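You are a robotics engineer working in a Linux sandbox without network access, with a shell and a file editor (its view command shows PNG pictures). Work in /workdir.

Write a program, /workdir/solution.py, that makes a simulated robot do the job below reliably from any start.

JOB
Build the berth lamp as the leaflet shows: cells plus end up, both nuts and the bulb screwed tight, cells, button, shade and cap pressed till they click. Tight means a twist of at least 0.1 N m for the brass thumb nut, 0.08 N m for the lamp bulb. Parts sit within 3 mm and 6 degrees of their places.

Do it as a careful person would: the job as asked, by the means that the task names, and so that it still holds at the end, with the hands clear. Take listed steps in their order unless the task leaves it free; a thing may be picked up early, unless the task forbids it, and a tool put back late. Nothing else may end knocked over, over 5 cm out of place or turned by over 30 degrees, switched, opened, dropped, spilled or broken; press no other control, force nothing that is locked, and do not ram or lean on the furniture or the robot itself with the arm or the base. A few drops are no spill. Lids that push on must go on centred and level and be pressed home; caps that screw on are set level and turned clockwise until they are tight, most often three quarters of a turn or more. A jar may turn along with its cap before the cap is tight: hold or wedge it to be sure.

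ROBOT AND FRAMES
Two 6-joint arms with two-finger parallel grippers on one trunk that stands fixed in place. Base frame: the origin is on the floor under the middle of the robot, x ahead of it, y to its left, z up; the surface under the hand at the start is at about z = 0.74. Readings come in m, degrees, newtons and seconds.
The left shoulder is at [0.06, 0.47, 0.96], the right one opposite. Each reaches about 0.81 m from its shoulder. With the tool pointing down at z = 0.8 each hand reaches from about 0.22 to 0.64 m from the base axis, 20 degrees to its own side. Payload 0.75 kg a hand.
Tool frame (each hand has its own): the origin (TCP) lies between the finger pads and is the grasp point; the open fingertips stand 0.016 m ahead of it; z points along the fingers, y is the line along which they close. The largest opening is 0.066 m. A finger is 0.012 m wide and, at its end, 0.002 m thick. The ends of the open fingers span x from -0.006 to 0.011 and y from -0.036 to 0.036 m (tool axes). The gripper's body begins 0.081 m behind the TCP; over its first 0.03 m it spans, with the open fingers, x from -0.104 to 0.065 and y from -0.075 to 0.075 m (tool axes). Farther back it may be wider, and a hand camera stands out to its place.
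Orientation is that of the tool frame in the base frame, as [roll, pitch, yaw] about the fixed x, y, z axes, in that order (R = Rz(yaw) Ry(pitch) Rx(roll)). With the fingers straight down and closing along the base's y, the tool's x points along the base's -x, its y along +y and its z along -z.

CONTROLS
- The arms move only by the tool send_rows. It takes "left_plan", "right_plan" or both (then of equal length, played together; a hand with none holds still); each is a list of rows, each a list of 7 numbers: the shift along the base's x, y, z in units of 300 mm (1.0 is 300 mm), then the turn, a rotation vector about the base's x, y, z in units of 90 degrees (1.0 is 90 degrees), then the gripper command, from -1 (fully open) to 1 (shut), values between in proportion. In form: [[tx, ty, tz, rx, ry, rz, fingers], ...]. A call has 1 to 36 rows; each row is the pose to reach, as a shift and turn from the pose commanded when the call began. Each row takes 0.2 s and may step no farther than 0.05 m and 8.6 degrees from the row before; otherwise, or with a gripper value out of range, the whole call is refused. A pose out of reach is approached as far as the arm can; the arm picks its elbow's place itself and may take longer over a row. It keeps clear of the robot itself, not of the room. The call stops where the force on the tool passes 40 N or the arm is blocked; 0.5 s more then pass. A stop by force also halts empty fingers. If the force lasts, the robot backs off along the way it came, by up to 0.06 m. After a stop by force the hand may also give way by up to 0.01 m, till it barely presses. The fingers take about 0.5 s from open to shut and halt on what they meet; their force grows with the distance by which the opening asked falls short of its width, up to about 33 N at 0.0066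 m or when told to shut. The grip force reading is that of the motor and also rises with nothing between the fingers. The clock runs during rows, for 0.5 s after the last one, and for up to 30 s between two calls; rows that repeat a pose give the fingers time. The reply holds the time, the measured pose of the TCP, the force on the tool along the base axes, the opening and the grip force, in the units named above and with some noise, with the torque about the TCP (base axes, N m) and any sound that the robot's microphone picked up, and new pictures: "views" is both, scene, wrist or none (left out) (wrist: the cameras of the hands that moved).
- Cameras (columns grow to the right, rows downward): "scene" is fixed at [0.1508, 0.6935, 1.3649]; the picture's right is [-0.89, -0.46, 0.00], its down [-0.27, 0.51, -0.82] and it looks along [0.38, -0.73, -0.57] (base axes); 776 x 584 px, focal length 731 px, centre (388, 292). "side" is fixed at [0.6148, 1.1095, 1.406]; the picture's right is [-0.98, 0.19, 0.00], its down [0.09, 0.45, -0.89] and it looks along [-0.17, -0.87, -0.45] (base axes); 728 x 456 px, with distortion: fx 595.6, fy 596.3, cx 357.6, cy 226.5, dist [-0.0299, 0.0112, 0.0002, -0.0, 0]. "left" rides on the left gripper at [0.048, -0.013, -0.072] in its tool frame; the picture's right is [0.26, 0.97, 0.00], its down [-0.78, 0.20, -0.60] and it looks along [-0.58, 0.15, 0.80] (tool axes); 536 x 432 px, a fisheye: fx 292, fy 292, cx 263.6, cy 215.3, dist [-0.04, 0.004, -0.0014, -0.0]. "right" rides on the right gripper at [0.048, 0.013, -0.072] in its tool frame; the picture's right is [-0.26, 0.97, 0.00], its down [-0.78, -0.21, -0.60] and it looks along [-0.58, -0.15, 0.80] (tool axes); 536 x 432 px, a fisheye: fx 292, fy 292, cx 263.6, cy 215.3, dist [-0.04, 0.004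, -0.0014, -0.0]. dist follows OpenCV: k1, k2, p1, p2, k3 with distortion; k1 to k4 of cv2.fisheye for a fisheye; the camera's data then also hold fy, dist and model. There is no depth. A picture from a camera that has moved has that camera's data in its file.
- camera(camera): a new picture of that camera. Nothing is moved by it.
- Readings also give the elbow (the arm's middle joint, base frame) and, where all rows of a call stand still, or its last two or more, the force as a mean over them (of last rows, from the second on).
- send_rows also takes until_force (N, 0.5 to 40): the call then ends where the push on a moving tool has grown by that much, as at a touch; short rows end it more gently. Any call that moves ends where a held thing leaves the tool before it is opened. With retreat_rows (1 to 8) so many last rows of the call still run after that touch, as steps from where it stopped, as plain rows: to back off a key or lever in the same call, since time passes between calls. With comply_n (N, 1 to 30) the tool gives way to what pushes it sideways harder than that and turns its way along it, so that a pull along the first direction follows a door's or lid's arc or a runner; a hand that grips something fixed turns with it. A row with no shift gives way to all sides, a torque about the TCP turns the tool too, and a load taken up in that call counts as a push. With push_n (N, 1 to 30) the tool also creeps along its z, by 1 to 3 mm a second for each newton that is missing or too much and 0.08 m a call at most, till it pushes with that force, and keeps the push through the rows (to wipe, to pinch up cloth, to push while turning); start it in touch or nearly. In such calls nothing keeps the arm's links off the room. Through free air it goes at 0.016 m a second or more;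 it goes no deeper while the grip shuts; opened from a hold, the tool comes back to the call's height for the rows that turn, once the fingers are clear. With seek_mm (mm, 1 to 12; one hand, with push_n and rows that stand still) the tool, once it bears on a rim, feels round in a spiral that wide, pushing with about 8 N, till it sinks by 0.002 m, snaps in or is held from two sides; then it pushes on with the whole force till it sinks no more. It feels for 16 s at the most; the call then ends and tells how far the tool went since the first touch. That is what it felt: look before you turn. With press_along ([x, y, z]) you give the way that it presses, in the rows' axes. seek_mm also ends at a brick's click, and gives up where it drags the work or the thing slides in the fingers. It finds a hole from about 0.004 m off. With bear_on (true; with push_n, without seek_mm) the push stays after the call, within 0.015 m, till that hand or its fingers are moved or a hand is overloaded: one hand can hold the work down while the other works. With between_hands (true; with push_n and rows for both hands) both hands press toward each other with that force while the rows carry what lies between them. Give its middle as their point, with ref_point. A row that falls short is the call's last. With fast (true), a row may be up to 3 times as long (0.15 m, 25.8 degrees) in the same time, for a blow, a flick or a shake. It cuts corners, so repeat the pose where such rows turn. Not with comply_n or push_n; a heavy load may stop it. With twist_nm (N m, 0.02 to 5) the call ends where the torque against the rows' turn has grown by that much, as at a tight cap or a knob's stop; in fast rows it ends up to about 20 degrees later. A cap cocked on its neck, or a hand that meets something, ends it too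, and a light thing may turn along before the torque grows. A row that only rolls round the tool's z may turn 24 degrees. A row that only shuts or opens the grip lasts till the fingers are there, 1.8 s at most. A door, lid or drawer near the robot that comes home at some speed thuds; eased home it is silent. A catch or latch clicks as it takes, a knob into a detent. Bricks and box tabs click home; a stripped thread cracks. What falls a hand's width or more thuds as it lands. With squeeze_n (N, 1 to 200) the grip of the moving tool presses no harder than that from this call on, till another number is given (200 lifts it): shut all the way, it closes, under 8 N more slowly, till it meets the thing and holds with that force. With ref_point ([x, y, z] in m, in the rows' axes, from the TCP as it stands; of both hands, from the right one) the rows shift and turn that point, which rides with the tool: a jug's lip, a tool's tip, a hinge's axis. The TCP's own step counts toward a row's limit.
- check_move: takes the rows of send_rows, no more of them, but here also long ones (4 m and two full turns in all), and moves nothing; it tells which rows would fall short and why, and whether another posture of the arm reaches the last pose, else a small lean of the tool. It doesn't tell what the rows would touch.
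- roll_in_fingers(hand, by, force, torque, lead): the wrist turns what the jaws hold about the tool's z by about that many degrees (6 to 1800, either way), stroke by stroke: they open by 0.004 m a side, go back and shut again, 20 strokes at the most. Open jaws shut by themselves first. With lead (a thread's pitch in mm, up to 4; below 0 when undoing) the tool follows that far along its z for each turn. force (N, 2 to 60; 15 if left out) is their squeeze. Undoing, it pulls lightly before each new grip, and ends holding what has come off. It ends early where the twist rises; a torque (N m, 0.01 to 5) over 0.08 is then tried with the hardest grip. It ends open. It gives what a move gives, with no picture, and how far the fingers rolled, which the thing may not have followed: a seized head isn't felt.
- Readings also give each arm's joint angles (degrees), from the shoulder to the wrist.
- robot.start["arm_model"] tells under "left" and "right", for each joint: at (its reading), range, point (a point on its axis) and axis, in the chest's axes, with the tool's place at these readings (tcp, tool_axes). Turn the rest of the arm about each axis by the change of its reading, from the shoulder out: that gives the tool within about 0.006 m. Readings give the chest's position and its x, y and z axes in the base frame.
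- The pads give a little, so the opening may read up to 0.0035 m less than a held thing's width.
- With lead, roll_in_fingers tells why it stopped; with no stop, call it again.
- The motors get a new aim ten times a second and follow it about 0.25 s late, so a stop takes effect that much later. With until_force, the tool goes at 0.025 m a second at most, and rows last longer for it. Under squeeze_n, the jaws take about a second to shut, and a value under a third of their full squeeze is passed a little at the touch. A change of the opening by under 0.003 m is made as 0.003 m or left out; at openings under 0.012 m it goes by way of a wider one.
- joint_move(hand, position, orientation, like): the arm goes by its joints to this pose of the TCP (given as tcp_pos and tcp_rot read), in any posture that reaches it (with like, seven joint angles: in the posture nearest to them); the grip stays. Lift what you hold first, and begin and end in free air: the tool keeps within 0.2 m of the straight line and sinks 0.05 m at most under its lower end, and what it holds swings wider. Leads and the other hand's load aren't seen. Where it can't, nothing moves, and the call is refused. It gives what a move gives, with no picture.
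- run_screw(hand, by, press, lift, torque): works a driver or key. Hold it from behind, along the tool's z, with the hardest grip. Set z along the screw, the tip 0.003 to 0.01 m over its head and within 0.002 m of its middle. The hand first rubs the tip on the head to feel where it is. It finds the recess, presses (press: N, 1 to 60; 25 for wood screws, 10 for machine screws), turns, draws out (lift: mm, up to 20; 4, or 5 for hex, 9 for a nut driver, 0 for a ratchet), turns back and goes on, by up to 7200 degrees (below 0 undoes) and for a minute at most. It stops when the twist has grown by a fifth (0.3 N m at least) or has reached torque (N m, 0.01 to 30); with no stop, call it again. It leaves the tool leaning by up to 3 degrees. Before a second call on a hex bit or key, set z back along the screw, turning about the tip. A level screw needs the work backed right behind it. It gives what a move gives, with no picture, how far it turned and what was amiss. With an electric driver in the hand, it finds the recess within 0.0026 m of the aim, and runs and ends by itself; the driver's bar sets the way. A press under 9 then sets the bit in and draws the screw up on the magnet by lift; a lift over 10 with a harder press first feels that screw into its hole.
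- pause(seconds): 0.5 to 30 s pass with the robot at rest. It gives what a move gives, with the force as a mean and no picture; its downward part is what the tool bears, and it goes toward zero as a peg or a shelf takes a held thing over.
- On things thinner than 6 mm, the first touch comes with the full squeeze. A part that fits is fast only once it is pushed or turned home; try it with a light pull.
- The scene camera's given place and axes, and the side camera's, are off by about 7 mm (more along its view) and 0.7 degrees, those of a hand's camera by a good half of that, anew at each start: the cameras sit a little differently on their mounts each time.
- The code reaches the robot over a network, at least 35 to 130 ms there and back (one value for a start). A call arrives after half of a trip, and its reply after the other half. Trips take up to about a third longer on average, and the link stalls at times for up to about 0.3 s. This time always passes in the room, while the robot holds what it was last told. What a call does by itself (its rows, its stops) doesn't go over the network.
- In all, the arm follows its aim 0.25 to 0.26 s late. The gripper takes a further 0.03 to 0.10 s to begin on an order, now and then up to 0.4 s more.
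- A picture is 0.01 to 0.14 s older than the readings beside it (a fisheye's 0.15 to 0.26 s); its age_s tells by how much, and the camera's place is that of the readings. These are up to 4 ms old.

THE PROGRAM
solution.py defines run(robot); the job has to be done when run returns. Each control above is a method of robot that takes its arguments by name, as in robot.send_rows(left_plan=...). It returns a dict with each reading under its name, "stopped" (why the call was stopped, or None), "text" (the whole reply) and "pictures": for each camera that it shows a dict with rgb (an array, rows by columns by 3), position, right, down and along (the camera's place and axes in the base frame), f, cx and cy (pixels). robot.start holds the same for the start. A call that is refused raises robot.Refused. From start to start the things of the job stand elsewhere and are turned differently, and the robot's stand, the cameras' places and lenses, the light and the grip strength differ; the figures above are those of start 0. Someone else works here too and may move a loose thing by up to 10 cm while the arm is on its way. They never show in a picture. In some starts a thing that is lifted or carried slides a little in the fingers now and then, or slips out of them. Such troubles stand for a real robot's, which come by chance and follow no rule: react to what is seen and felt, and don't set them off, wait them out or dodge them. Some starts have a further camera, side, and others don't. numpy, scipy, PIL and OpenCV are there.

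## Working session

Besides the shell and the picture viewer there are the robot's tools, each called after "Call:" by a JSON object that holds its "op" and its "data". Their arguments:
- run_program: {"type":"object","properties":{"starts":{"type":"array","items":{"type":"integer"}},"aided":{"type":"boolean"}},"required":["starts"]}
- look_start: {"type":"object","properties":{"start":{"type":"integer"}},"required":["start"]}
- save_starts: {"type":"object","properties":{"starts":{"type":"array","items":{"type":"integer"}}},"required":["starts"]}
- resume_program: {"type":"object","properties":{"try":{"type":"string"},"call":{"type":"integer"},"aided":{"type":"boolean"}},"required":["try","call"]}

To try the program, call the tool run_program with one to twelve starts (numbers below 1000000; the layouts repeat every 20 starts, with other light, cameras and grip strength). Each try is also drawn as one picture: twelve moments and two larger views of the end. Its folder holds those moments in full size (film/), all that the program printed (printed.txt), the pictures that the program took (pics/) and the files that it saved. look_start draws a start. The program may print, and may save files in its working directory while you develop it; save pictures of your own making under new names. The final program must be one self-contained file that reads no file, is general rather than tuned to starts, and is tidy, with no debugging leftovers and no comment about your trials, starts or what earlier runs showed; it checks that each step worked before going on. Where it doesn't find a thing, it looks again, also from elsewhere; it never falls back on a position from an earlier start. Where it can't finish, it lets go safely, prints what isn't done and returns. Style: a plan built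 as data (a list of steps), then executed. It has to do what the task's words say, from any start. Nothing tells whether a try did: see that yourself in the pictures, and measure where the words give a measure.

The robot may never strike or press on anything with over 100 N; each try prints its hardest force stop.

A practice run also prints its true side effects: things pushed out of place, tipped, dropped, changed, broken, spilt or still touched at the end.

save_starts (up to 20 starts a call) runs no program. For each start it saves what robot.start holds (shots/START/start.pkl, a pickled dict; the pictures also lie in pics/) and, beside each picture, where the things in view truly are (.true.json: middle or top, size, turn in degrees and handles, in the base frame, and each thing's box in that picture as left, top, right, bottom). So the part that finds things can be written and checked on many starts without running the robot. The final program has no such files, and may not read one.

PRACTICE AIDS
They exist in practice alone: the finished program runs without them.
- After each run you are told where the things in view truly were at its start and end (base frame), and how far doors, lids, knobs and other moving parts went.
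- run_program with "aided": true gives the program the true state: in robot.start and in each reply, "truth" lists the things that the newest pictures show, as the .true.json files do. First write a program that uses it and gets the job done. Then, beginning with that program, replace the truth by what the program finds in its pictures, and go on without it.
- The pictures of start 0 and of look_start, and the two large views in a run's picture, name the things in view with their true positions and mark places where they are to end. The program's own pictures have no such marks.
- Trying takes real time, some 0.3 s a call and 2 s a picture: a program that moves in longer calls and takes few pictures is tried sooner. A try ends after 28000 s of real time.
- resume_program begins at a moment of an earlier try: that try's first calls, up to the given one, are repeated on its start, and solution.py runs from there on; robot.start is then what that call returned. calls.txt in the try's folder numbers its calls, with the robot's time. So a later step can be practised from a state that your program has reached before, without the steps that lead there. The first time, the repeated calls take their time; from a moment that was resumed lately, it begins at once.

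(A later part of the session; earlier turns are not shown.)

```bash
cd /workdir && cat src/e_bench.py
```

```text
# ---------------------------------------------------------------- what is where

LENIENCE = 0.45
SIGHT = 0.43


def sliding(shift, angle):
    """The covariance of a thing that can only slide and turn on a level top."""
    return spread([shift, shift, 0.05], [0.03, 0.03, angle])


class Part(Body):
    def __init__(self, kind, at):
        super().__init__(kind.solids, at)
        self.kind, self.seen_from, self.merit = kind, np.inf, 0.0

    def move_to(self, T):
        """Takes a new pose; of those that look the same, the nearest."""
        spins = 360 if self.kind.is_round else 2 if self.kind is PLATE else 1
        self.pose = max(T @ pose(rotation=about(2, np.arange(spins) * 2 * np.pi / spins)),
                        key=lambda twin: np.sum(twin[:3, :3] * self.pose[:3, :3]))

    def fall(self):
        """It has left the fingers: unless it has a place on the lamp, it lies somewhere below."""
        if not self.carrier:
            self.pose = shifted(self.pose, (BOARD_Z - apply(self.pose, self.kind.skin)[:, 2].min()) * EZ)
        self.seen_from = np.inf

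    @property
    def middle(self):
        return apply(self.pose, self.kind.middle)

    @property
    def heart(self):
        return apply(self.pose, self.kind.heart)

    def reversed(self):
        """A twin that is turned end for end, with its bulk in the same place."""
        return Part(self.kind, self.pose @ pose(2 * self.kind.heart, about(0, np.pi)))

    @property
    def tilt(self):
        return angle_between(self.pose[:3, 2], EZ)


class Evidence:
    """How much better each pixel of a view suits each material than what the known bodies would show there."""

    PITCH = 4

    def __init__(self, view, bodies):
        self.view, self.bodies = view, bodies
        columns, rows = -(-view.size // self.PITCH)
        pixels = np.mgrid[:rows, :columns][::-1].reshape(2, -1).T * self.PITCH + (self.PITCH - 1) / 2
        expected = np.where(view.shows(pixels), view.cast(bodies, pixels)[1], ANY)
        self.usual = np.zeros(view.codes.shape, np.float32)
        for colour in np.unique(expected):
            near = cv2.dilate(self.spread_out(expected == colour), np.ones((5, 5)))
            np.maximum(self.usual, near * ODDS[colour][view.codes], out=self.usual)
        self.unknown = self.spread_out(expected == ANY)

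    def spread_out(self, flags):
        """A picture of full size from a flag for each sampled pixel."""
        width, height = self.view.size
        flags = np.uint8(flags).reshape(-(-height // self.PITCH), -1)
        return flags.repeat(self.PITCH, 0).repeat(self.PITCH, 1)[:height, :width]

    def weigh(self, pixels, colours):
        x, y = (np.clip(np.rint(pixels[..., k]), 0, self.view.size[k] - 1).astype(int) for k in (0, 1))
        odds = (ODDS[colours, self.view.codes[y, x]] + 0.25) / (self.usual[y, x] + 0.12)
        return np.where(self.unknown[y, x], 0, np.log(odds))

    def blobs(self, kind):
        """The middles of unexplained patches that have the kind's colour and about its size, the likeliest first."""
        odd = np.uint8(ODDS[kind.colour][self.view.codes] > np.maximum(self.usual + 0.2, 0.4))
        odd = cv2.morphologyEx(cv2.morphologyEx(odd, cv2.MORPH_CLOSE, np.ones((3, 3))), cv2.MORPH_OPEN, np.ones((2, 2)))
        _, _, stats, middles = cv2.connectedComponentsWithStats(odd)
        places = self.view.on_level(middles[1:], TABLE_Z + kind.middle[2] / 2 + 6 * MM)
        radius = self.view.focal[0] * kind.reach / np.linalg.norm(places - self.view.eye, axis=1)
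        size = stats[1:, cv2.CC_STAT_AREA] / radius ** 2
        order = np.argsort(np.abs(np.log(size / 1.5)))
        return [middles[1 + k] for k in order if 0.12 < size[k] < 9 and stats[1 + k, cv2.CC_STAT_AREA] > 12]

    def patch(self, part):
        """Evenly spread pixels that the part would cover, its materials there, the pixels' pitch and the share in view."""
        radius = 1.2 * self.view.focal[0] * part.kind.reach / norm(part.middle - self.view.eye)
        pixels = self.view.project(part.middle) + np.mgrid[-16:17, -16:17].reshape(2, -1).T * radius / 16
        depth, colours = cast([part], self.view.eye, self.view.rays(pixels))[:2]
        covered = np.isfinite(depth)
        seen = covered & self.view.shows(pixels)
        seen[seen] = depth[seen] < self.view.cast(self.bodies, pixels[seen])[0] + 2 * MM
        return pixels[seen], colours[seen], radius / 16, seen.sum() / max(covered.sum(), 1)

    def support(self, part):
        """The evidence for the part: its sum, its mean (0 if the kind's own colour is lacking), and the share in view."""
        pixels, colours, pitch, share = self.patch(part)
        total, own = self.weigh(pixels, colours).sum(), pixels[colours == part.kind.colour]
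        lacking = self.view.suits(own, part.kind.colour).sum() < 0.3 * len(own)
        return total * pitch ** 2, 0 if lacking else total / max(len(pixels), 1), share

    def slide(self, part):
        """Shifts the part along the table to where the evidence for it is greatest, and gives that evidence."""
        pixels, colours, pitch, _ = self.patch(part)
        shifts = np.mgrid[-7:8, -7:8].reshape(2, -1).T * pitch
        totals = self.weigh(pixels + shifts[:, None], colours).sum(1) - 0.01 * np.linalg.norm(shifts, axis=1)
        place = self.view.on_level(self.view.project(part.middle) + shifts[totals.argmax()], part.middle[2])
        part.pose = shifted(part.pose, place - part.middle)
        return totals.max() * pitch ** 2


class Bench:
    """The arms, and all that is known of the things on the table."""

    def __init__(self, robot):
        self.robot = robot
        self.arms = [Arm(robot, side) for side in ('left', 'right')]
        self.table, self.platform = Body(TABLE, pose([0.55, 0, BOARD_Z])), Body(PLATFORM, pose())
        self.board, self.clutter, self.parts, self.foot_doubt = None, [], [], sliding(3, 3)

    def other(self, arm):
        return self.arms[arm is self.arms[0]]

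    def all_of(self, kind):
        return [part for part in self.parts if part.kind is kind]

    @property
    def foot(self):
        return next(iter(self.all_of(FOOT)), None)

    def lamp(self):
        return [part for part in self.parts if part.moves_with(self.foot)]

    def ground(self):
        return [self.table, self.platform] + ([self.board] if self.board else [])

    def hand(self, arm):
        return Body(PALM + fingers(arm.gap), arm.tool)

    def others(self, arm, *apart):
        """What an arm's camera may see, apart from these bodies and what the arm holds."""
        bodies = [*self.ground(), *self.parts, self.hand(self.other(arm))]
        return [body for body in bodies if body not in apart and body is not arm.held]

    def floor(self, points):
        """The height of the table or the board under points."""
        on_board = (np.abs(apply(inverse(self.board.pose), points)[..., :2]) < BOARD_SIZE / 2).all(-1)
        return np.where(on_board, BOARD_Z, TABLE_Z)

    def near_edge(self, part):
        return np.ptp(self.floor(apply(part.pose, part.kind.skin * 1.2))) > 0

    def settled(self, part):
        """The part sunk as low as tipping it a little lets it, as when it leans on the board's edge."""
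        angles = np.arange(-24, 25, 3) * DEG
        tips = (about(0, angles)[:, None] @ about(1, angles)).reshape(-1, 3, 3) @ part.pose[:3, :3]
        points = (part.kind.skin - part.kind.middle) @ np.swapaxes(tips, 1, 2)
        heights = (self.floor(part.middle + points) - points[..., 2]).max(1)
        middle = np.r_[part.middle[:2], heights.min()]
        return Part(part.kind, pose(middle, tips[heights.argmin()]) @ pose(-part.kind.middle))

    def picture(self, arm):
        view = View(self.robot.camera(camera=arm.side)['pictures'][arm.side], arm.grey)
        from_camera = inverse(arm.calibration.mount())
        view.pose, view.doubt = arm.calibration.expect(arm.q)
        view.arm, view.riders = arm, [Body(fingers(arm.gap), from_camera)]
        if arm.held:
            view.riders.append(Body(arm.held.solids, from_camera @ arm.in_hand))
        view.rebalance(self.others(arm))
        arm.grey = view.grey
        return view

    def find_mount(self, arm):
        """Finds where the hand's camera truly sits, by the fingers at two openings in its pictures."""
        mount, covariance = arm.calibration.mount(), spread(4, 0.35)
        for gap in (0.02, FULL_GAP):
            arm.open(gap)
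            view = self.picture(arm)
            view.pose, view.riders = mount, []
            fit = Fit([view], [Body(fingers(arm.gap), pose())], {view: covariance}).roughly(2000).finely()
            mount, covariance = view.pose, fit.covariance(view) + spread(0.3, 0.02)
        arm.calibration = Calibration(arm.chain, mount, covariance)

    def fit_scene(self, view, board_doubt, foot_doubt):
        """Fits the poses of the view, the board and the lamp, and gives the shares of their edges that it shows."""
        free = {view: view.doubt, self.board: board_doubt, **({self.foot: foot_doubt} if self.foot else {})}
        bodies = [self.board, *self.lamp()]
        fit = Fit([view], bodies, free, self.others(view.arm, *bodies))
        if max(np.trace(doubt[:3, :3]) for doubt in free.values()) > (3 * MM) ** 2:
            fit.roughly()
        fit.finely(lenience=LENIENCE)
        return fit, [(fit.hits[some].sum() + 10) / (fit.edges[some].sum() + 10) for some in (slice(1), slice(1, None))]

    def register(self, view):
        """Corrects the view's pose, its arm and the lamp by the picture, searching wider where things seem pushed."""
        arm, doubts = view.arm, [sliding(0.01, 0.001), self.foot_doubt + sliding(0.2, 0.2)]
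        fit, shares = self.fit_scene(view, *doubts)
        for k, doubt, enough, gain in ((1, sliding(3, 4), 0.62, 10), (1, sliding(10, 12), 0.45, 10),
                                       (0, sliding(4, 1.5), 0.4, 40)):
            if shares[k] < enough:
                poses, widened = [mover.pose for mover in fit.movers], [*doubts[:k], doubt, *doubts[k + 1:]]
                fit.undo()
                wider, better = self.fit_scene(view, *widened)
                if better[k] > shares[k] + 0.1 and wider.hits.sum() > fit.hits.sum() + gain:
                    fit, shares, doubts = wider, better, widened
                else:
                    fit.move_to(poses)
        view.shows_lamp = shares[1] > 0.45
        if fit.hits.sum() < 25 or fit.share < 0.2:
            fit.undo()
            return fit
        arm.calibration.learn(view.pose, fit.covariance(view))
        if self.foot:
            self.foot_doubt = fit.covariance(self.foot)
        if arm.held:
            arm.held.pose = arm.tool @ arm.in_hand
        return fit

    def touched(self, shift=0.7):
        """The lamp may have slid by about this much (mm)."""
        self.foot_doubt = self.foot_doubt + sliding(shift, shift)

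    def look(self, arm):
        view = self.picture(arm)
        self.register(view)
        return view

    def appraise(self, part, evidence, *apart, lenience=0.0):
        """Fits a resting part to a view, and gives how well it explains that: 0 if it is not to be believed.

        A part that leans is less sure of its height and its tilt.
        """
        view, kind = evidence.view, part.kind
        rise, lean = (3, 6) if abs(np.sin(2 * part.tilt)) > 0.07 else (0.5, 1)
        shift = max(2, kind.reach / MM / 10)
        fit = Fit([view], [part], {part: spread([shift, shift, rise], [lean, lean, 6])},
                  self.others(view.arm, part, *apart), spacing=3.0)
        edges = (fit.roughly(300) if shift > 4 else fit).finely((5, 3, 2, 2), lenience).share
        total, mean, share = evidence.support(part)
        part.seen_from, part.merit = norm(part.middle - view.eye), mean * edges
        return total * edges * (edges > kind.least_edges and mean > kind.least_colour and share > 0.5)

    def confirm(self, part, view):
        """Fits a resting part anew, if the view shows it about where it was."""
        evidence = Evidence(view, self.others(view.arm, part))
        for lenience in (0, LENIENCE):
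            twin = Part(part.kind, part.pose)
            if self.appraise(twin, evidence, part, lenience=lenience):
                part.move_to(twin.pose)
                return True
        return False

    def fit_load(self, view, in_hand, shift, angle):
        """Fits the held part, which may have slid (mm) and swung (degrees) from a pose in the fingers."""
        tool, riders, view.riders = view.arm.tool, view.riders, view.riders[:1]
        part = Part(view.arm.held.kind, tool @ in_hand)
        doubt = spread([shift, 0.4, shift], [1, angle, 1], tool[:3, :3])
        fit = Fit([view], [part], {part: hinged(doubt, part.place - apply(tool, TIP))}, self.others(view.arm), spacing=3.0)
        (fit.roughly() if shift > 2 else fit).finely((5, 3, 2, 2), LENIENCE)
        view.riders = riders
        return fit, inverse(tool) @ part.pose

    def guesses(self, kind, view, pixel, headings):
        """The ways in which a part of this kind may rest with its bulk behind a pixel."""
        for attitude, floor in itertools.product(kind.attitudes(headings), (TABLE_Z, BOARD_Z)):
            part = Part(kind, kind.resting(attitude, 0, 0, floor))
            part.pose = shifted(part.pose, view.on_level(pixel, part.heart[2]) - part.heart)
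            in_rack = (np.abs(apply(inverse(self.board.pose), part.middle)[:2] / MM - RACK_HOLES[1]) < (13, 50)).all()
            if floor in self.floor(part.middle + kind.reach / 3 * np.array([EX, EY, -EX, -EY])) and not in_rack:
                yield part

    def racked(self, view, pixel):
        """The ways in which a cell may stand in the rack behind a pixel."""
        for hole, k in itertools.product(RACK_HOLES, range(9)):
            at = pose(np.array([*hole, 10]) * MM, turn(heading(k * np.pi / 4) * (k > 0) * 14 * DEG))
            cell = Part(CELL, self.board.pose @ at @ pose(-7 * MM * EZ))
            if norm(view.on_level(pixel, cell.middle[2]) - cell.middle) < 0.025:
                yield cell

    def candidates(self, kind, evidence, pixel):
        """The parts of this kind around a pixel that the colours speak for."""
        view, start = evidence.view, pixel
        for headings in (6, 18):
            parts = sorted(self.guesses(kind, view, start, headings), key=lambda part: -evidence.slide(part))
            start = view.project(parts[0].heart) if parts else start
        parts = [part for rank, part in enumerate(parts) if rank < 6 or kind.tumbles and np.sin(part.tilt) < 0.1]
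        for part in [part for part in parts[:3] if self.near_edge(part)]:
            for _ in range(2):
                part = self.settled(part)
                evidence.slide(part)
            parts.append(part)
        racked = self.racked(view, pixel) if kind is CELL else []
        return parts + sorted(racked, key=lambda part: -evidence.support(part)[0])[:3]

    def identify(self, kind, evidence, pixel, *known):
        """The part of this kind that best explains the surroundings of a pixel, if any does."""
        parts = self.candidates(kind, evidence, pixel) + [Part(kind, part.pose) for part in known]
        scores = {part: self.appraise(part, evidence, *known) for part in parts}
        best = max(scores, key=scores.get, default=None)
        if not best or not scores[best]:
            return None
        if kind is BUTTON:
            return best.reversed() if self.is_reversed(best, evidence.view, *known) else best
        if kind.tumbles and np.sin(best.tilt) > 0.7:
            twin = best.reversed()
            return twin if self.appraise(twin, evidence, *known) > scores[best] else best
        if kind is PLATE and best.pose[0, 0] < 0:
            best.pose = best.pose @ pose(rotation=about(2, np.pi))
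        return best

    def is_reversed(self, button, view, known=None):
        """Whether a fitted button points the wrong way, by the dark hole in its underside or else by what was known."""
        facing = unit(view.eye - button.middle) @ button.pose[:3, 2]
        ring = about(2, np.arange(16) * np.pi / 8) @ EX * MM
        points = np.multiply.outer([1, 2, 5, 6.5], ring) + (facing > 0) * BUTTON.height * EZ
        x, y = np.moveaxis(view.project(apply(button.pose, points)).astype(np.float32), -1, 0)
        middle, around = cv2.remap(view.image, x, y, cv2.INTER_LINEAR).mean(2).reshape(2, -1)
        lightness = middle.mean() / np.percentile(around, 20)
        if known and (abs(facing) < 0.35 or 0.6 < lightness < 0.85):
            return button.pose[:3, 2] @ known.pose[:3, 2] < 0
        return (facing > 0) == (lightness < 0.7)

    def loose(self):
        return [part for part in self.parts if not part.carrier and all(part is not arm.held for arm in self.arms)]

    def missing(self):
        return [kind for k, kind in enumerate(STOCK) if STOCK[:k].count(kind) >= len(self.all_of(kind))]

    def check_known(self, view):
        """Identifies anew the loose parts that a view shows changed, or from nearer by; forgets those that are gone."""
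        for part in self.loose():
            distance = norm(part.middle - view.eye)
            if part.kind is FOOT or distance > SIGHT or not view.shows(view.project(part.middle)):
                continue
            evidence = Evidence(view, self.others(view.arm, part))
            _, mean, share = evidence.support(part)
            if share > 0.7 and (mean < part.kind.least_colour + 0.3 or distance < 0.7 * part.seen_from):
                found = self.identify(part.kind, evidence, view.project(part.heart), part)
                if found:
                    part.move_to(found.pose)
                    part.seen_from = distance
                elif mean < 0.6 * part.kind.least_colour and share > 0.85:
                    self.parts.remove(part)

    def find_missing(self, view):
        evidence = None
        for kind in self.missing():
            evidence = evidence or Evidence(view, self.others(view.arm))
            holes = view.project(apply(self.board.pose, np.c_[RACK_HOLES, [28] * 3] * MM))
            pixels = evidence.blobs(kind)[:5] + list(holes[view.shows(holes) & (kind is CELL)])
            found = [self.identify(kind, evidence, pixel) for pixel in pixels]
            found = [part for part in found if part and part.middle[0] > 0.2 and part.seen_from < SIGHT]
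            if found:
                self.parts.append(max(found, key=lambda part: part.merit))
                evidence = None

    def find_board(self, view):
        """Finds the board as the oblong that holds the most grey and has the most of the table's green around it."""
        pitch = 5 * MM
        places = np.moveaxis(np.mgrid[0.2:1:pitch, -0.7:0.7:pitch, BOARD_Z:1], 0, -1)[:, :, 0]
        pixels = view.project(places)
        view.rebalance([self.table])
        greyness = view.shows(pixels) * (view.suits(pixels, GREY) - view.suits(pixels, MAT))
        inside, around = (cv2.boxFilter(greyness, -1, np.int32(size[::-1] / pitch), normalize=False)
                          for size in (BOARD_SIZE, BOARD_SIZE + 0.04))
        board = Part(BOARD, pose(places.reshape(-1, 3)[(2 * inside - around).argmax()]))
        self.table.pose = board.pose
        view.rebalance([self.table, board])
        fit = Fit([view], [board], {view: spread(7, 0.7), board: sliding(12, 2)}, [self.table]).roughly(2000).finely()
        self.table.pose = board.pose
        if fit.share > 0.2:
            self.board = board
            self.clutter = [Body(CLOTHS, board.pose), *(Body(LEAFLET_STAND, T) for T in self.leaflet_poses(view))]

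    def leaflet_poses(self, view):
        """Where the leaflet stands behind the board; if the view does not tell, wherever it may stand."""
        leaflet = Body(LEAFLET, self.board.pose @ pose([0.165, 0, TABLE_Z - BOARD_Z]))
        fit = Fit([view], [leaflet], {leaflet: spread([12, 55, 0.5], [0.1, 0.1, 3])}, self.ground())
        if fit.roughly(2000).roughly().finely().share > 0.25:
            return [leaflet.pose]
        return [shifted(fit.first[0], y * EY) for y in (-0.1, 0.1)]
```

```bash
cd /workdir && cat src/h_main.py src/b_models.py src/palette.py
```

```text
# ---------------------------------------------------------------- building the lamp

class Step:
    """A part's place on its base (mm), and how it is made fast there.

    The heights are those of its lower end where it meets the mouth, where it is surely inside and where it is home.
    It is pressed till it clicks, or screwed to a twist (N m) on a thread of some pitch, or just laid on.
    The hand may slant to its axis by some degrees. One that covers the lamp hides it from the hand that holds it.
    """

    def __init__(self, name, kind, base, at, heights, click=False, twist=0, pitch=0, squeeze=200, slant=0, covers=False):
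        self.name, self.kind, self.base, self.at = name, kind, base, np.array([*at, 0]) * MM
        self.mouth, self.inside, self.home = np.array(heights) * MM
        self.click, self.twist, self.pitch, self.squeeze = click, twist, pitch * MM, squeeze
        self.slant, self.covers = slant, covers


PLAN = [Step('far cell', CELL, FOOT, WELLS[0], (26.2, 23.2, 8), click=True),
        Step('middle cell', CELL, FOOT, WELLS[1], (26.2, 23.2, 8), click=True),
        Step('near cell', CELL, FOOT, WELLS[2], (26.2, 23.2, 8), click=True),
        Step('contact plate', PLATE, FOOT, (0, 0), (72.8, 61.5, 58.8), slant=25),
        Step('left nut', NUT, FOOT, POSTS[0], (72.8, 69.8, 61.6), twist=0.1, pitch=0.8),
        Step('right nut', NUT, FOOT, POSTS[1], (72.8, 69.8, 61.6), twist=0.1, pitch=0.8),
        Step('bulb', BULB, PLATE, (0, 0), (16.9, 13.9, 4.8), twist=0.08, pitch=2.5, squeeze=18),
        Step('button', BUTTON, FOOT, PIN, (28, 25, 17.5), click=True),
        Step('shade', SHADE, FOOT, (0, 0), (23.2, 21.2, 18), click=True, slant=20, covers=True),
        Step('cap', CAP, SHADE, (0, 0), (126, 123, 116), click=True, slant=20)]

ABOVE_BULB = 0.128
STROKE = 160 * DEG
TRIES = 10


class Builder(Handler):
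    """Puts the parts on the lamp."""

    def __init__(self, robot):
        super().__init__(robot)
        self.placed = {}

    def site(self, step):
        """The frame along whose z the step's part goes in."""
        return self.all_of(step.base)[0].pose @ pose(step.at)

    def height(self, step, part):
        return apply(inverse(self.site(step)), part.place)[2]

    def seat(self, step, height):
        return self.site(step) @ pose(height * EZ)

    def seats(self, step):
        return spun(self.seat(step, step.home), 24 if step.kind.is_round else 1)

    def take(self, step):
        """Takes a part with a grip that suits its step, after standing it up or bringing it nearer if need be."""
        for _ in range(5):
            part = self.find(step.kind)
            if part.tilt < 0.5:
                cost, grip, take, arm = self.best_move(part, grips_of(step.kind, step.slant), self.seats(step))
                if cost < 10:
                    self.pick(arm, part, grip, take)
                    return arm
            self.stage(part)
        raise Failed(f'the {step.kind.name} could not be taken upright')

    def watch(self, arm):
        """Looks where the part in hand is, also with the other hand's camera if that stands by."""
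        self.check_load(arm)
        other = self.other(arm)
        if not other.parked:
            view, twin = self.look(other), Part(arm.held.kind, arm.held.pose)
            fit = Fit([view], [twin], {twin: spread(3, 1.5)}, self.others(other, arm.held), 3.0)
            if fit.roughly().finely(lenience=LENIENCE).share > 0.5:
                arm.held.pose, arm.in_hand = twin.pose, inverse(arm.tool) @ twin.pose

    def insert(self, arm, step):
        """Brings the part in hand over its place and lets it sink in as far as it goes under a light push."""
        seat = inverse(self.site(step)) @ self.plan_put(arm, self.seats(step), wound=bool(step.twist))
        tool_at = lambda z: self.site(step) @ shifted(seat, (z - step.home) * EZ) @ inverse(arm.in_hand)
        self.travel(arm, tool_at(ABOVE_BULB if step.covers else step.mouth + 0.015))
        if step.covers:
            self.stand_by(self.other(arm), apply(self.site(step), 0.03 * EZ))
        self.watch(arm)
        arm.go(tool_at(step.mouth + 4 * MM), 0.004)
        for _ in range(5):
            for _ in range(2):
                self.watch(arm)
                arm.take_aim(tool_at(step.mouth), arm.in_hand[:3, 3], 0.5, 1.0, 4 * MM, 6)
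            self.sink(arm, step, tool_at)
            self.watch(arm)
            if self.height(step, arm.held) < step.inside:
                return
            arm.go(tool_at(step.mouth + 4 * MM), 0.003, free=False)
        raise Failed(f'the {step.name} did not go in')

    def sink(self, arm, step, tool_at):
        """Sets the part in hand on the mouth, feels for the way in, and lowers it till it stops."""
        point, mouth = arm.in_hand[:3, 3], apply(self.site(step), step.mouth * EZ)
        height = lambda: self.height(step, arm.held)
        self.touched()
        for depth in np.array([1, 3, 5]) * MM:
            if height() > step.mouth + 1.5 * MM:
                arm.follow([arm.lowered(point, mouth[2] - depth)], free=False)
        for _ in arm.comb(point, mouth):
            if height() < max(step.mouth - 2.5 * MM, step.inside):
                break
        for _ in range(10):
            before = height()
            arm.go(tool_at(before - 5 * MM), 0.002, free=False)
            if height() > before - 1.2 * MM:
                break

    def let_go(self, arm, step):
        """Opens the fingers around a part that is in its place."""
        arm.held.pose = self.seat(step, self.height(step, arm.held))
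        arm.release()
        arm.regain_aim()
        self.touched()

    def bear_down(self, arm, point, forces):
        """Pushes harder and harder till it clicks."""
        for force in forces:
            if not arm.clicked:
                arm.push(-force * EZ, point)
        arm.relax()
        self.touched()

    def press(self, arm, step, part):
        """Presses the part home, with the fingertips on its top if it takes more than the grip can give."""
        if arm.held:
            self.bear_down(arm, arm.in_hand[:3, 3], (7, 11, 15))
            self.let_go(arm, step)
            self.withdraw(arm)
        if not arm.clicked:
            self.measure(arm, step, part, 2)
            level, opening = step.kind.top
            touch = hand_pose(apply(part.pose, level * EZ), azimuth(-arm.tool[:3, 0])) @ pose(-TIP)
            arm.go(shifted(touch, 0.012 * EZ))
            arm.open(opening)
            arm.land(shifted(touch, -MM * EZ), TIP, 0.7, 2)
            self.bear_down(arm, TIP, (10, 15, 20, 25, 30, 35))
            arm.go(shifted(touch, 0.02 * EZ), free=False)
        if not arm.clicked:
            raise Failed(f'the {step.name} did not click')

    def measure(self, arm, step, part, rise):
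        """Looks how high a part stands in its place, which is known to about rise (mm), and whether it shows there."""
        view, twin = self.look(arm), Part(part.kind, self.seat(step, self.height(step, part)))
        fit = Fit([view], [twin], {twin: spread([0.25, 0.25, rise], 0.7)}, self.others(arm, part), 3.0)
        seen = fit.finely((6, 4, 3, 2), LENIENCE).share > 0.45
        if seen:
            part.pose = self.seat(step, self.height(step, twin))
        return seen

    def stands(self, arm, step, part):
        """Whether a part shows in its place, from where the hand is or else from a better viewpoint."""
        here, seen = arm.tool, self.measure(arm, step, part, 3)
        if not seen:
            self.travel(arm, self.viewpoint(arm, part.middle, (0, 0, 0.05 + part.kind.reach)))
            seen = self.measure(arm, step, part, 3)
            self.travel(arm, here)
        return seen

    def regrip(self, arm, step, part, angle, offset):
        """Takes a part on its thread anew, with the wrist at an angle and the part's axis by offset off the wrist's."""
        arm.open(step.kind.width + 10 * MM)
        arm.unwind(angle)
        self.measure(arm, step, part, 1)
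        point = np.array([offset, 0, TIP[2]])
        level = apply(part.pose, (step.kind.heights[0] - 2 * MM) * EZ)
        T = hand_pose(level, azimuth(-arm.tool[:3, 0])) @ pose(-point)
        error = difference(arm.tool @ pose(point), T @ pose(point))
        if norm(error[:2]) > 0.7 * MM or abs(error[2]) > 2.5 * MM or norm(error[3:5]) > 1.5 * DEG:
            arm.land(shifted(T, -MM * EZ), point, 0.6, 1.2, 4 * MM)
        arm.shut_on(step.kind.width, step.name, step.squeeze)

    def run_down(self, arm, step, part, idle):
        """Turns a part by one long stroke, and tells whether it met its seat. idle gathers the torques on the way."""
        start, gap, seated = arm.q @ arm.roll, arm.gap, False
        for torque in arm.twist(STROKE - start, 20 * DEG, step.pitch, 1.5):
            seated = torque > np.median(idle) + 0.09 or arm.gap < gap - 0.8 * MM
            if seated:
                break
            idle.append(torque)
        arm.relax()
        if arm.held:
            self.let_go(arm, step)
        else:
            part.pose = part.pose @ pose(step.pitch * (start - arm.q @ arm.roll) / (2 * np.pi) * EZ)
            self.touched(1.0)
        return seated

    def tighten(self, arm, step, part):
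        """Turns a seated part till the fingers slip on it, and gives the torque that is read then."""
        self.regrip(arm, step, part, 0, 2.5 * MM)
        torques = sorted(arm.twist(42 * DEG, 7 * DEG, step.pitch, 4))
        arm.relax()
        self.touched(1.5)
        return np.mean(torques[-3:])

    def screw(self, arm, step, part):
        """Runs the part down stroke by stroke, and tightens it on its seat."""
        idle = [0.1]
        for _ in range(16):
            if not arm.held:
                self.regrip(arm, step, part, -STROKE, 1.0 * MM)
            tight = self.run_down(arm, step, part, idle) and self.tighten(arm, step, part) > np.mean(idle) + step.twist
            if tight and self.height(step, part) < step.home + 3 * MM:
                self.withdraw(arm)
                return
        raise Failed(f'the {step.name} did not get tight on its seat')

    def lay(self, arm, step, part):
        if arm.held:
            self.let_go(arm, step)
            self.withdraw(arm)
        if not self.stands(arm, step, part) or self.height(step, part) > step.home + 3 * MM:
            raise Failed(f'the {step.name} does not lie in its place')

    def mount(self, step):
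        """Does what is left of a step: takes the part, puts it in and makes it fast."""
        arm, part = self.busy, self.placed.get(step.name)
        if part and not self.stands(arm, step, part):
            self.parts.remove(self.placed.pop(step.name))
        if step.name not in self.placed:
            arm = self.take(step)
            part, arm.clicked = arm.held, False
            self.insert(arm, step)
            part.ride_on(self.all_of(step.base)[0])
            self.placed[step.name] = part
        fasten = self.press if step.click else self.screw if step.twist else self.lay
        fasten(arm, step, part)
        part.pose = self.seat(step, step.home)

    def attempt(self, name, action):
        """Tries an action till it works, freeing the hands after each mishap. Tells whether it worked."""
        for _ in range(TRIES):
            try:
                self.recover()
                action()
                return True
            except (Failed, self.robot.Refused, np.linalg.LinAlgError) as mishap:
                print(f'While {name}: {mishap}.')
                self.upset = True
        return False


def run(robot):
    builder = Builder(robot)
    tasks = [('finding the parts', builder.get_ready), ('bringing the foot within reach', builder.fetch_foot),
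             *((f'fitting the {step.name}', functools.partial(builder.mount, step)) for step in PLAN)]
    while tasks and builder.attempt(*tasks[0]):
        tasks.pop(0)
    builder.attempt('taking the hands away', builder.stand_clear)
    print('Not done: ' + ', '.join(name for name, _ in tasks) + '.' if tasks else 'The lamp is built.')


# ---------------------------------------------------------------- models (mm)

TABLE_Z, BOARD_Z = 0.740, 0.752
TABLE = [block(640, 1100, -30, -12, MAT, (-180, 0)), *[block(110, 290, -30, -12, MAT, (195, y)) for y in (-405, 405)]]
RACK_HOLES = [(-80, 124), (-80, 160), (-80, 196)]
RING = (-80, -125)
BOARD_SIZE = np.array([0.25, 0.6])
BOARD_MODEL = [block(250, 600, -12, -0.4, WOOD), block(238.8, 589, -1, 0, GREY),
               block(26, 100, 0, 14, WOOD, RACK_HOLES[1], [rod(7.6, 3, 14, WOOD, hole) for hole in RACK_HOLES]),
               rod(15, 0, 13.5, WOOD, RING, [rod(7.5, 1, 13.5, WOOD, RING)])]

WELLS = [(26, 0), (0, 0), (-26, 0)]
POSTS = [(0, 40), (0, -40)]
PIN = (-77, 0)
FOOT_MODEL = [Lathe([(59, 0), (61.8, 2.5), (61.8, 16.8), (60.8, 18)], BLUE),
        rod(60.8, 18, 23.2, BLUE, bores=[rod(56.7, 18.05, 23.2, BLUE)]), rod(56.71, 17, 18.06, BLUE),
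        block(36.5, 35, 0, 15.8, BLUE, (-73.25, 0)), rod(2.1, 15.8, 28, DARK, PIN),
        block(72, 20, 18, 26.2, DARK, bores=[rod(7.15, 18.2, 26.2, HOLE, well) for well in WELLS]),
        *[rod(4.66, 18, 58.8, BRASS, post) for post in POSTS], *[rod(2.5, 58.8, 72.8, BRASS, post) for post in POSTS]]

PLATE_MODEL = [prism([(a * x, b * y) for x, y in ((12, 48), (38, 12)) for a in (-1, 1) for b in (-1, 1)], 0, 2.8, GREEN,
               [rod(3.1, 0, 2.8, HOLE, post) for post in POSTS]),
         rod(10.45, 2.8, 16.9, WHITE, bores=[rod(7.1, 4, 16.9, HOLE)])]
CELL_MODEL = [rod(6.95, 0, 0.3, STEEL), rod(6.95, 0.3, 37.6, GREEN), rod(6.95, 37.6, 48.1, LABEL),
              rod(6.95, 48.1, 48.4, STEEL), rod(2.7, 48.4, 50.2, STEEL)]
NUT_MODEL = [rod(7.2, 0, 3.6, BRASS, bores=[rod(2.7, 0, 3.6, HOLE)]),
             Lathe([(7.9, 3.6), (8.9, 4), (8.9, 21.7), (8.1, 24)], BRASS, bores=[rod(2.7, 3.6, 24, HOLE)])]
BULB_MODEL = [rod(6.75, 0, 15.4, STEEL),
              Lathe([(7.1, 15.4), (12.5, 21.5), (12.5, 45.1), (10.4, 49.9), (8.8, 52.6)], CREAM)]
BUTTON_MODEL = [Lathe([(9.9, 0), (9.9, 14.7), (9.2, 16)], DARK)]
SHADE_MODEL = [Lathe([(56, 0), (56, 81.5), (50.3, 95.6), (36.6, 105.7), (21, 110)], WHITE),
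         rod(21, 110, 126, WHITE, bores=[rod(17.8, 111, 126, HOLE)])]
CAP_MODEL = [Lathe([(24.9, 0), (24.9, 15.2), (15, 19), (1, 21)], BLUE)]


def finger(sign):
    """A finger with its inner edge at y = 0: the wedge, and the knuckle that hides things from the camera."""
    wedge = [(-1.3, 0.08, 16.3), (8.8, 0.08, 16.3), (-1.3, 1.43, 16.3), (8.8, 1.43, 16.3),
             (15.4, 3.44, -18.7), (15.4, 18.3, -18.7), (-26.2, 6.9, -54.7), (-26.2, 16, -54.7)]
    side = [(15, -17), (22, -21), (29, -27), (33, -37), (31, -47), (27, -81), (-24, -81), (-24, -55)]
    knuckle = [(x, y, z) for x, z in side for y in (0.096 * (16 - max(z, -55)), 27)]
    return [Hull([(x, sign * y, z) for x, y, z in corners], colour)
            for corners, colour in ((wedge, DARK), (knuckle, ANY))]


TIP = np.array([3.5, 0, 16.3]) * MM
FINGERS = {sign: finger(sign) for sign in (1, -1)}


def fingers(gap):
    return [solid.moved(sign * gap / 2 * EY) for sign in FINGERS for solid in FINGERS[sign]]


PALM = [block(50, 150, -110, -81, ANY), block(70, 76, -215, -110, ANY),
        Hull([(x, y, z) for x, z in ((25, -95), (40, -72), (58, -72), (65, -85), (50, -110)) for y in (-26, 26)], ANY),
        Hull([(x, y, z) for x, z in ((-25, -110), (-62, -79), (-104, -95), (-96, -125), (-55, -135))
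              for y in (-22, 22)], ANY)]

PLATFORM = [block(400, 1400, 0, 835, ANY)]
CLOTHS = [Hull([(x, y, z) for x, y0, z in ((5, 420, -12), (70, 385, -12), (230, 385, -12), (60, 440, 135),
                                           (200, 440, 135)) for y in (y0, 600)], ANY),
          block(160, 200, -12, 70, ANY, (100, -510))]
LEAFLET = [Hull([(x + t, y, z) for x, z in ((0, 0), (151.5, 262.4)) for y in (-210, 210) for t in (0, 3)], WHITE)]
LEAFLET_STAND = [Hull([(x, y, z) for x, z in ((0, 0), (151.5, 262.4), (200, 0)) for y in (-210, 210)], ANY)]


class Kind:
    """A sort of part: its model, the material that gives it away, and the least signs of it that are believed.

    The signs are the share of its edges that a picture shows, and the mean evidence of its colours there.
    A round part looks the same when turned about its axis; one that tumbles may lie on its side or its top.
    It is gripped across its width, at one of the heights and with the fingertips one of the depths beyond (mm).
    It is pressed with shut fingers on its very top, unless top gives another height and the opening there.
    """

    def __init__(self, name, solids, colour, signs, width=0, heights=(), depths=(), top=(), is_round=True, tumbles=False):
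        self.name, self.solids, self.colour, (self.least_edges, self.least_colour) = name, solids, colour, signs
        self.width, self.heights, self.depths = width * MM, np.array(heights) * MM, np.array(depths) * MM
        self.is_round, self.tumbles = is_round, tumbles
        bulk = max(solids, key=lambda solid: solid.reach)
        self.skin, self.heart = skin(solids, bulk.reach / 4), bulk.centre
        self.height = self.skin[:, 2].max()
        self.top = np.array(top) * MM if top else (self.height, 0)
        self.middle = EZ * (self.skin[:, 2].min() + self.height) / 2
        self.reach = np.linalg.norm(self.skin - self.middle, axis=1).max()

    def attitudes(self, count):
        """The ways in which it may rest, at count headings."""
        headings = about(2, np.arange(count) * 2 * np.pi / count)
        upright = [np.eye(3)] if self.is_round else list(headings)
        return upright + ([about(1, np.pi), *(headings @ about(1, np.pi / 2))] if self.tumbles else [])

    def resting(self, attitude, x, y, floor):
        """Its pose with its middle above x, y and its lowest point on a floor."""
        offset = attitude @ self.middle
        return pose([x - offset[0], y - offset[1], floor - (self.skin @ attitude[2]).min()], attitude)


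BOARD = Kind('parts board', BOARD_MODEL, GREY, (0.2, 0), is_round=False)
FOOT = Kind('lamp foot', FOOT_MODEL, BLUE, (0.3, 0.8), 20.8, is_round=False)
PLATE = Kind('contact plate', PLATE_MODEL, GREEN, (0.3, 0.7), 20.9, [11], [5, 3], is_round=False)
CAP = Kind('shade cap', CAP_MODEL, BLUE, (0.3, 1.2), 49.8, [9], [5, 3])
SHADE = Kind('lamp shade', SHADE_MODEL, WHITE, (0.3, 0.1), 42, [120], [5], top=(109, 50))
BULB = Kind('lamp bulb', BULB_MODEL, CREAM, (0.3, 0.5), 25, [36], [8, 5], tumbles=True)
CELL = Kind('cell', CELL_MODEL, GREEN, (0.25, 0.25), 13.9, [42, 34, 25], [7, 4.5, 3], tumbles=True)
BUTTON = Kind('button', BUTTON_MODEL, DARK, (0.5, 0.2), 19.4, [10], [5, 3], tumbles=True)
NUT = Kind('thumb nut', NUT_MODEL, BRASS, (0.28, 0.35), 17.6, [16, 12], [7, 4], tumbles=True)
STOCK = [FOOT, PLATE, CAP, SHADE, BULB, CELL, CELL, CELL, BUTTON, NUT, NUT]

MAT_TO_GREY = np.array([0.64, 0.79, 0.62])
# Each material's shades: the middle and the scatter of its colour features.
PALETTE = [
    (GREY, (0.00, 0.00, -0.70), (0.040, 0.050, 0.20)), (GREY, (0.00, 0.00, -0.32), (0.031, 0.039, 0.24)),
    (GREY, (0.00, 0.00, 0.06), (0.031, 0.039, 0.24)), (MAT, (-0.15, -0.21, -1.00), (0.040, 0.045, 0.20)),
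    (MAT, (-0.17, -0.22, -0.53), (0.031, 0.039, 0.24)), (MAT, (-0.19, -0.22, -0.16), (0.031, 0.039, 0.24)),
    (WOOD, (0.17, -0.55, -1.10), (0.060, 0.120, 0.24)), (WOOD, (0.23, -0.51, -0.54), (0.070, 0.150, 0.27)),
    (WOOD, (0.25, -0.45, 0.13), (0.035, 0.047, 0.24)), (WOOD, (0.21, -0.36, 0.17), (0.034, 0.057, 0.24)),
    (BLUE, (-0.29, 0.37, -0.98), (0.090, 0.090, 0.24)), (BLUE, (-0.43, 0.49, -0.43), (0.140, 0.090, 0.27)),
    (BLUE, (-0.33, 0.44, 0.23), (0.075, 0.055, 0.24)), (BLUE, (-0.46, 0.53, 0.26), (0.057, 0.042, 0.24)),
    (BLUE, (-0.19, 0.31, 0.41), (0.030, 0.030, 0.15)), (GREEN, (-0.79, -0.62, -0.78), (0.120, 0.050, 0.26)),
    (GREEN, (-0.24, -0.57, -0.73), (0.100, 0.090, 0.20)), (GREEN, (-0.28, -0.24, 0.25), (0.035, 0.030, 0.17)),
    (GREEN, (-0.55, -0.45, -0.25), (0.160, 0.090, 0.32)), (GREEN, (-0.92, -0.56, -0.08), (0.070, 0.045, 0.24)),
    (GREEN, (-0.77, -0.50, -0.15), (0.073, 0.039, 0.24)), (WHITE, (-0.05, -0.17, -0.19), (0.076, 0.041, 0.24)),
    (WHITE, (0.04, -0.08, 0.16), (0.031, 0.039, 0.24)), (WHITE, (0.03, -0.04, 0.57), (0.031, 0.039, 0.24)),
    (CREAM, (0.05, -0.23, -0.02), (0.031, 0.044, 0.39)), (CREAM, (0.05, -0.16, 0.53), (0.031, 0.039, 0.24)),
    (BRASS, (0.08, -0.66, -0.67), (0.075, 0.165, 0.28)), (BRASS, (0.21, -0.73, -0.11), (0.063, 0.180, 0.47)),
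    (BRASS, (0.12, -0.44, 0.60), (0.050, 0.100, 0.20)), (DARK, (-0.01, -0.11, -1.63), (0.083, 0.102, 0.48)),
    (DARK, (0.01, -0.04, -1.00), (0.035, 0.045, 0.20)), (DARK, (0.02, -0.01, -0.60), (0.030, 0.035, 0.13)),
    (DARK, (-0.24, -0.24, -1.65), (0.050, 0.060, 0.20)), (STEEL, (0.01, -0.15, -0.70), (0.065, 0.050, 0.30)),
    (STEEL, (0.04, -0.09, -0.05), (0.031, 0.050, 0.30)), (STEEL, (-0.15, -0.21, -0.83), (0.040, 0.035, 0.18)),
    (STEEL, (0.03, -0.01, 0.35), (0.020, 0.020, 0.16)), (LABEL, (0.02, -0.13, -0.35), (0.035, 0.040, 0.22)),
    (LABEL, (0.03, -0.07, 0.22), (0.025, 0.030, 0.20)), (HOLE, (0.05, -0.20, -1.70), (0.150, 0.200, 0.45))]
```

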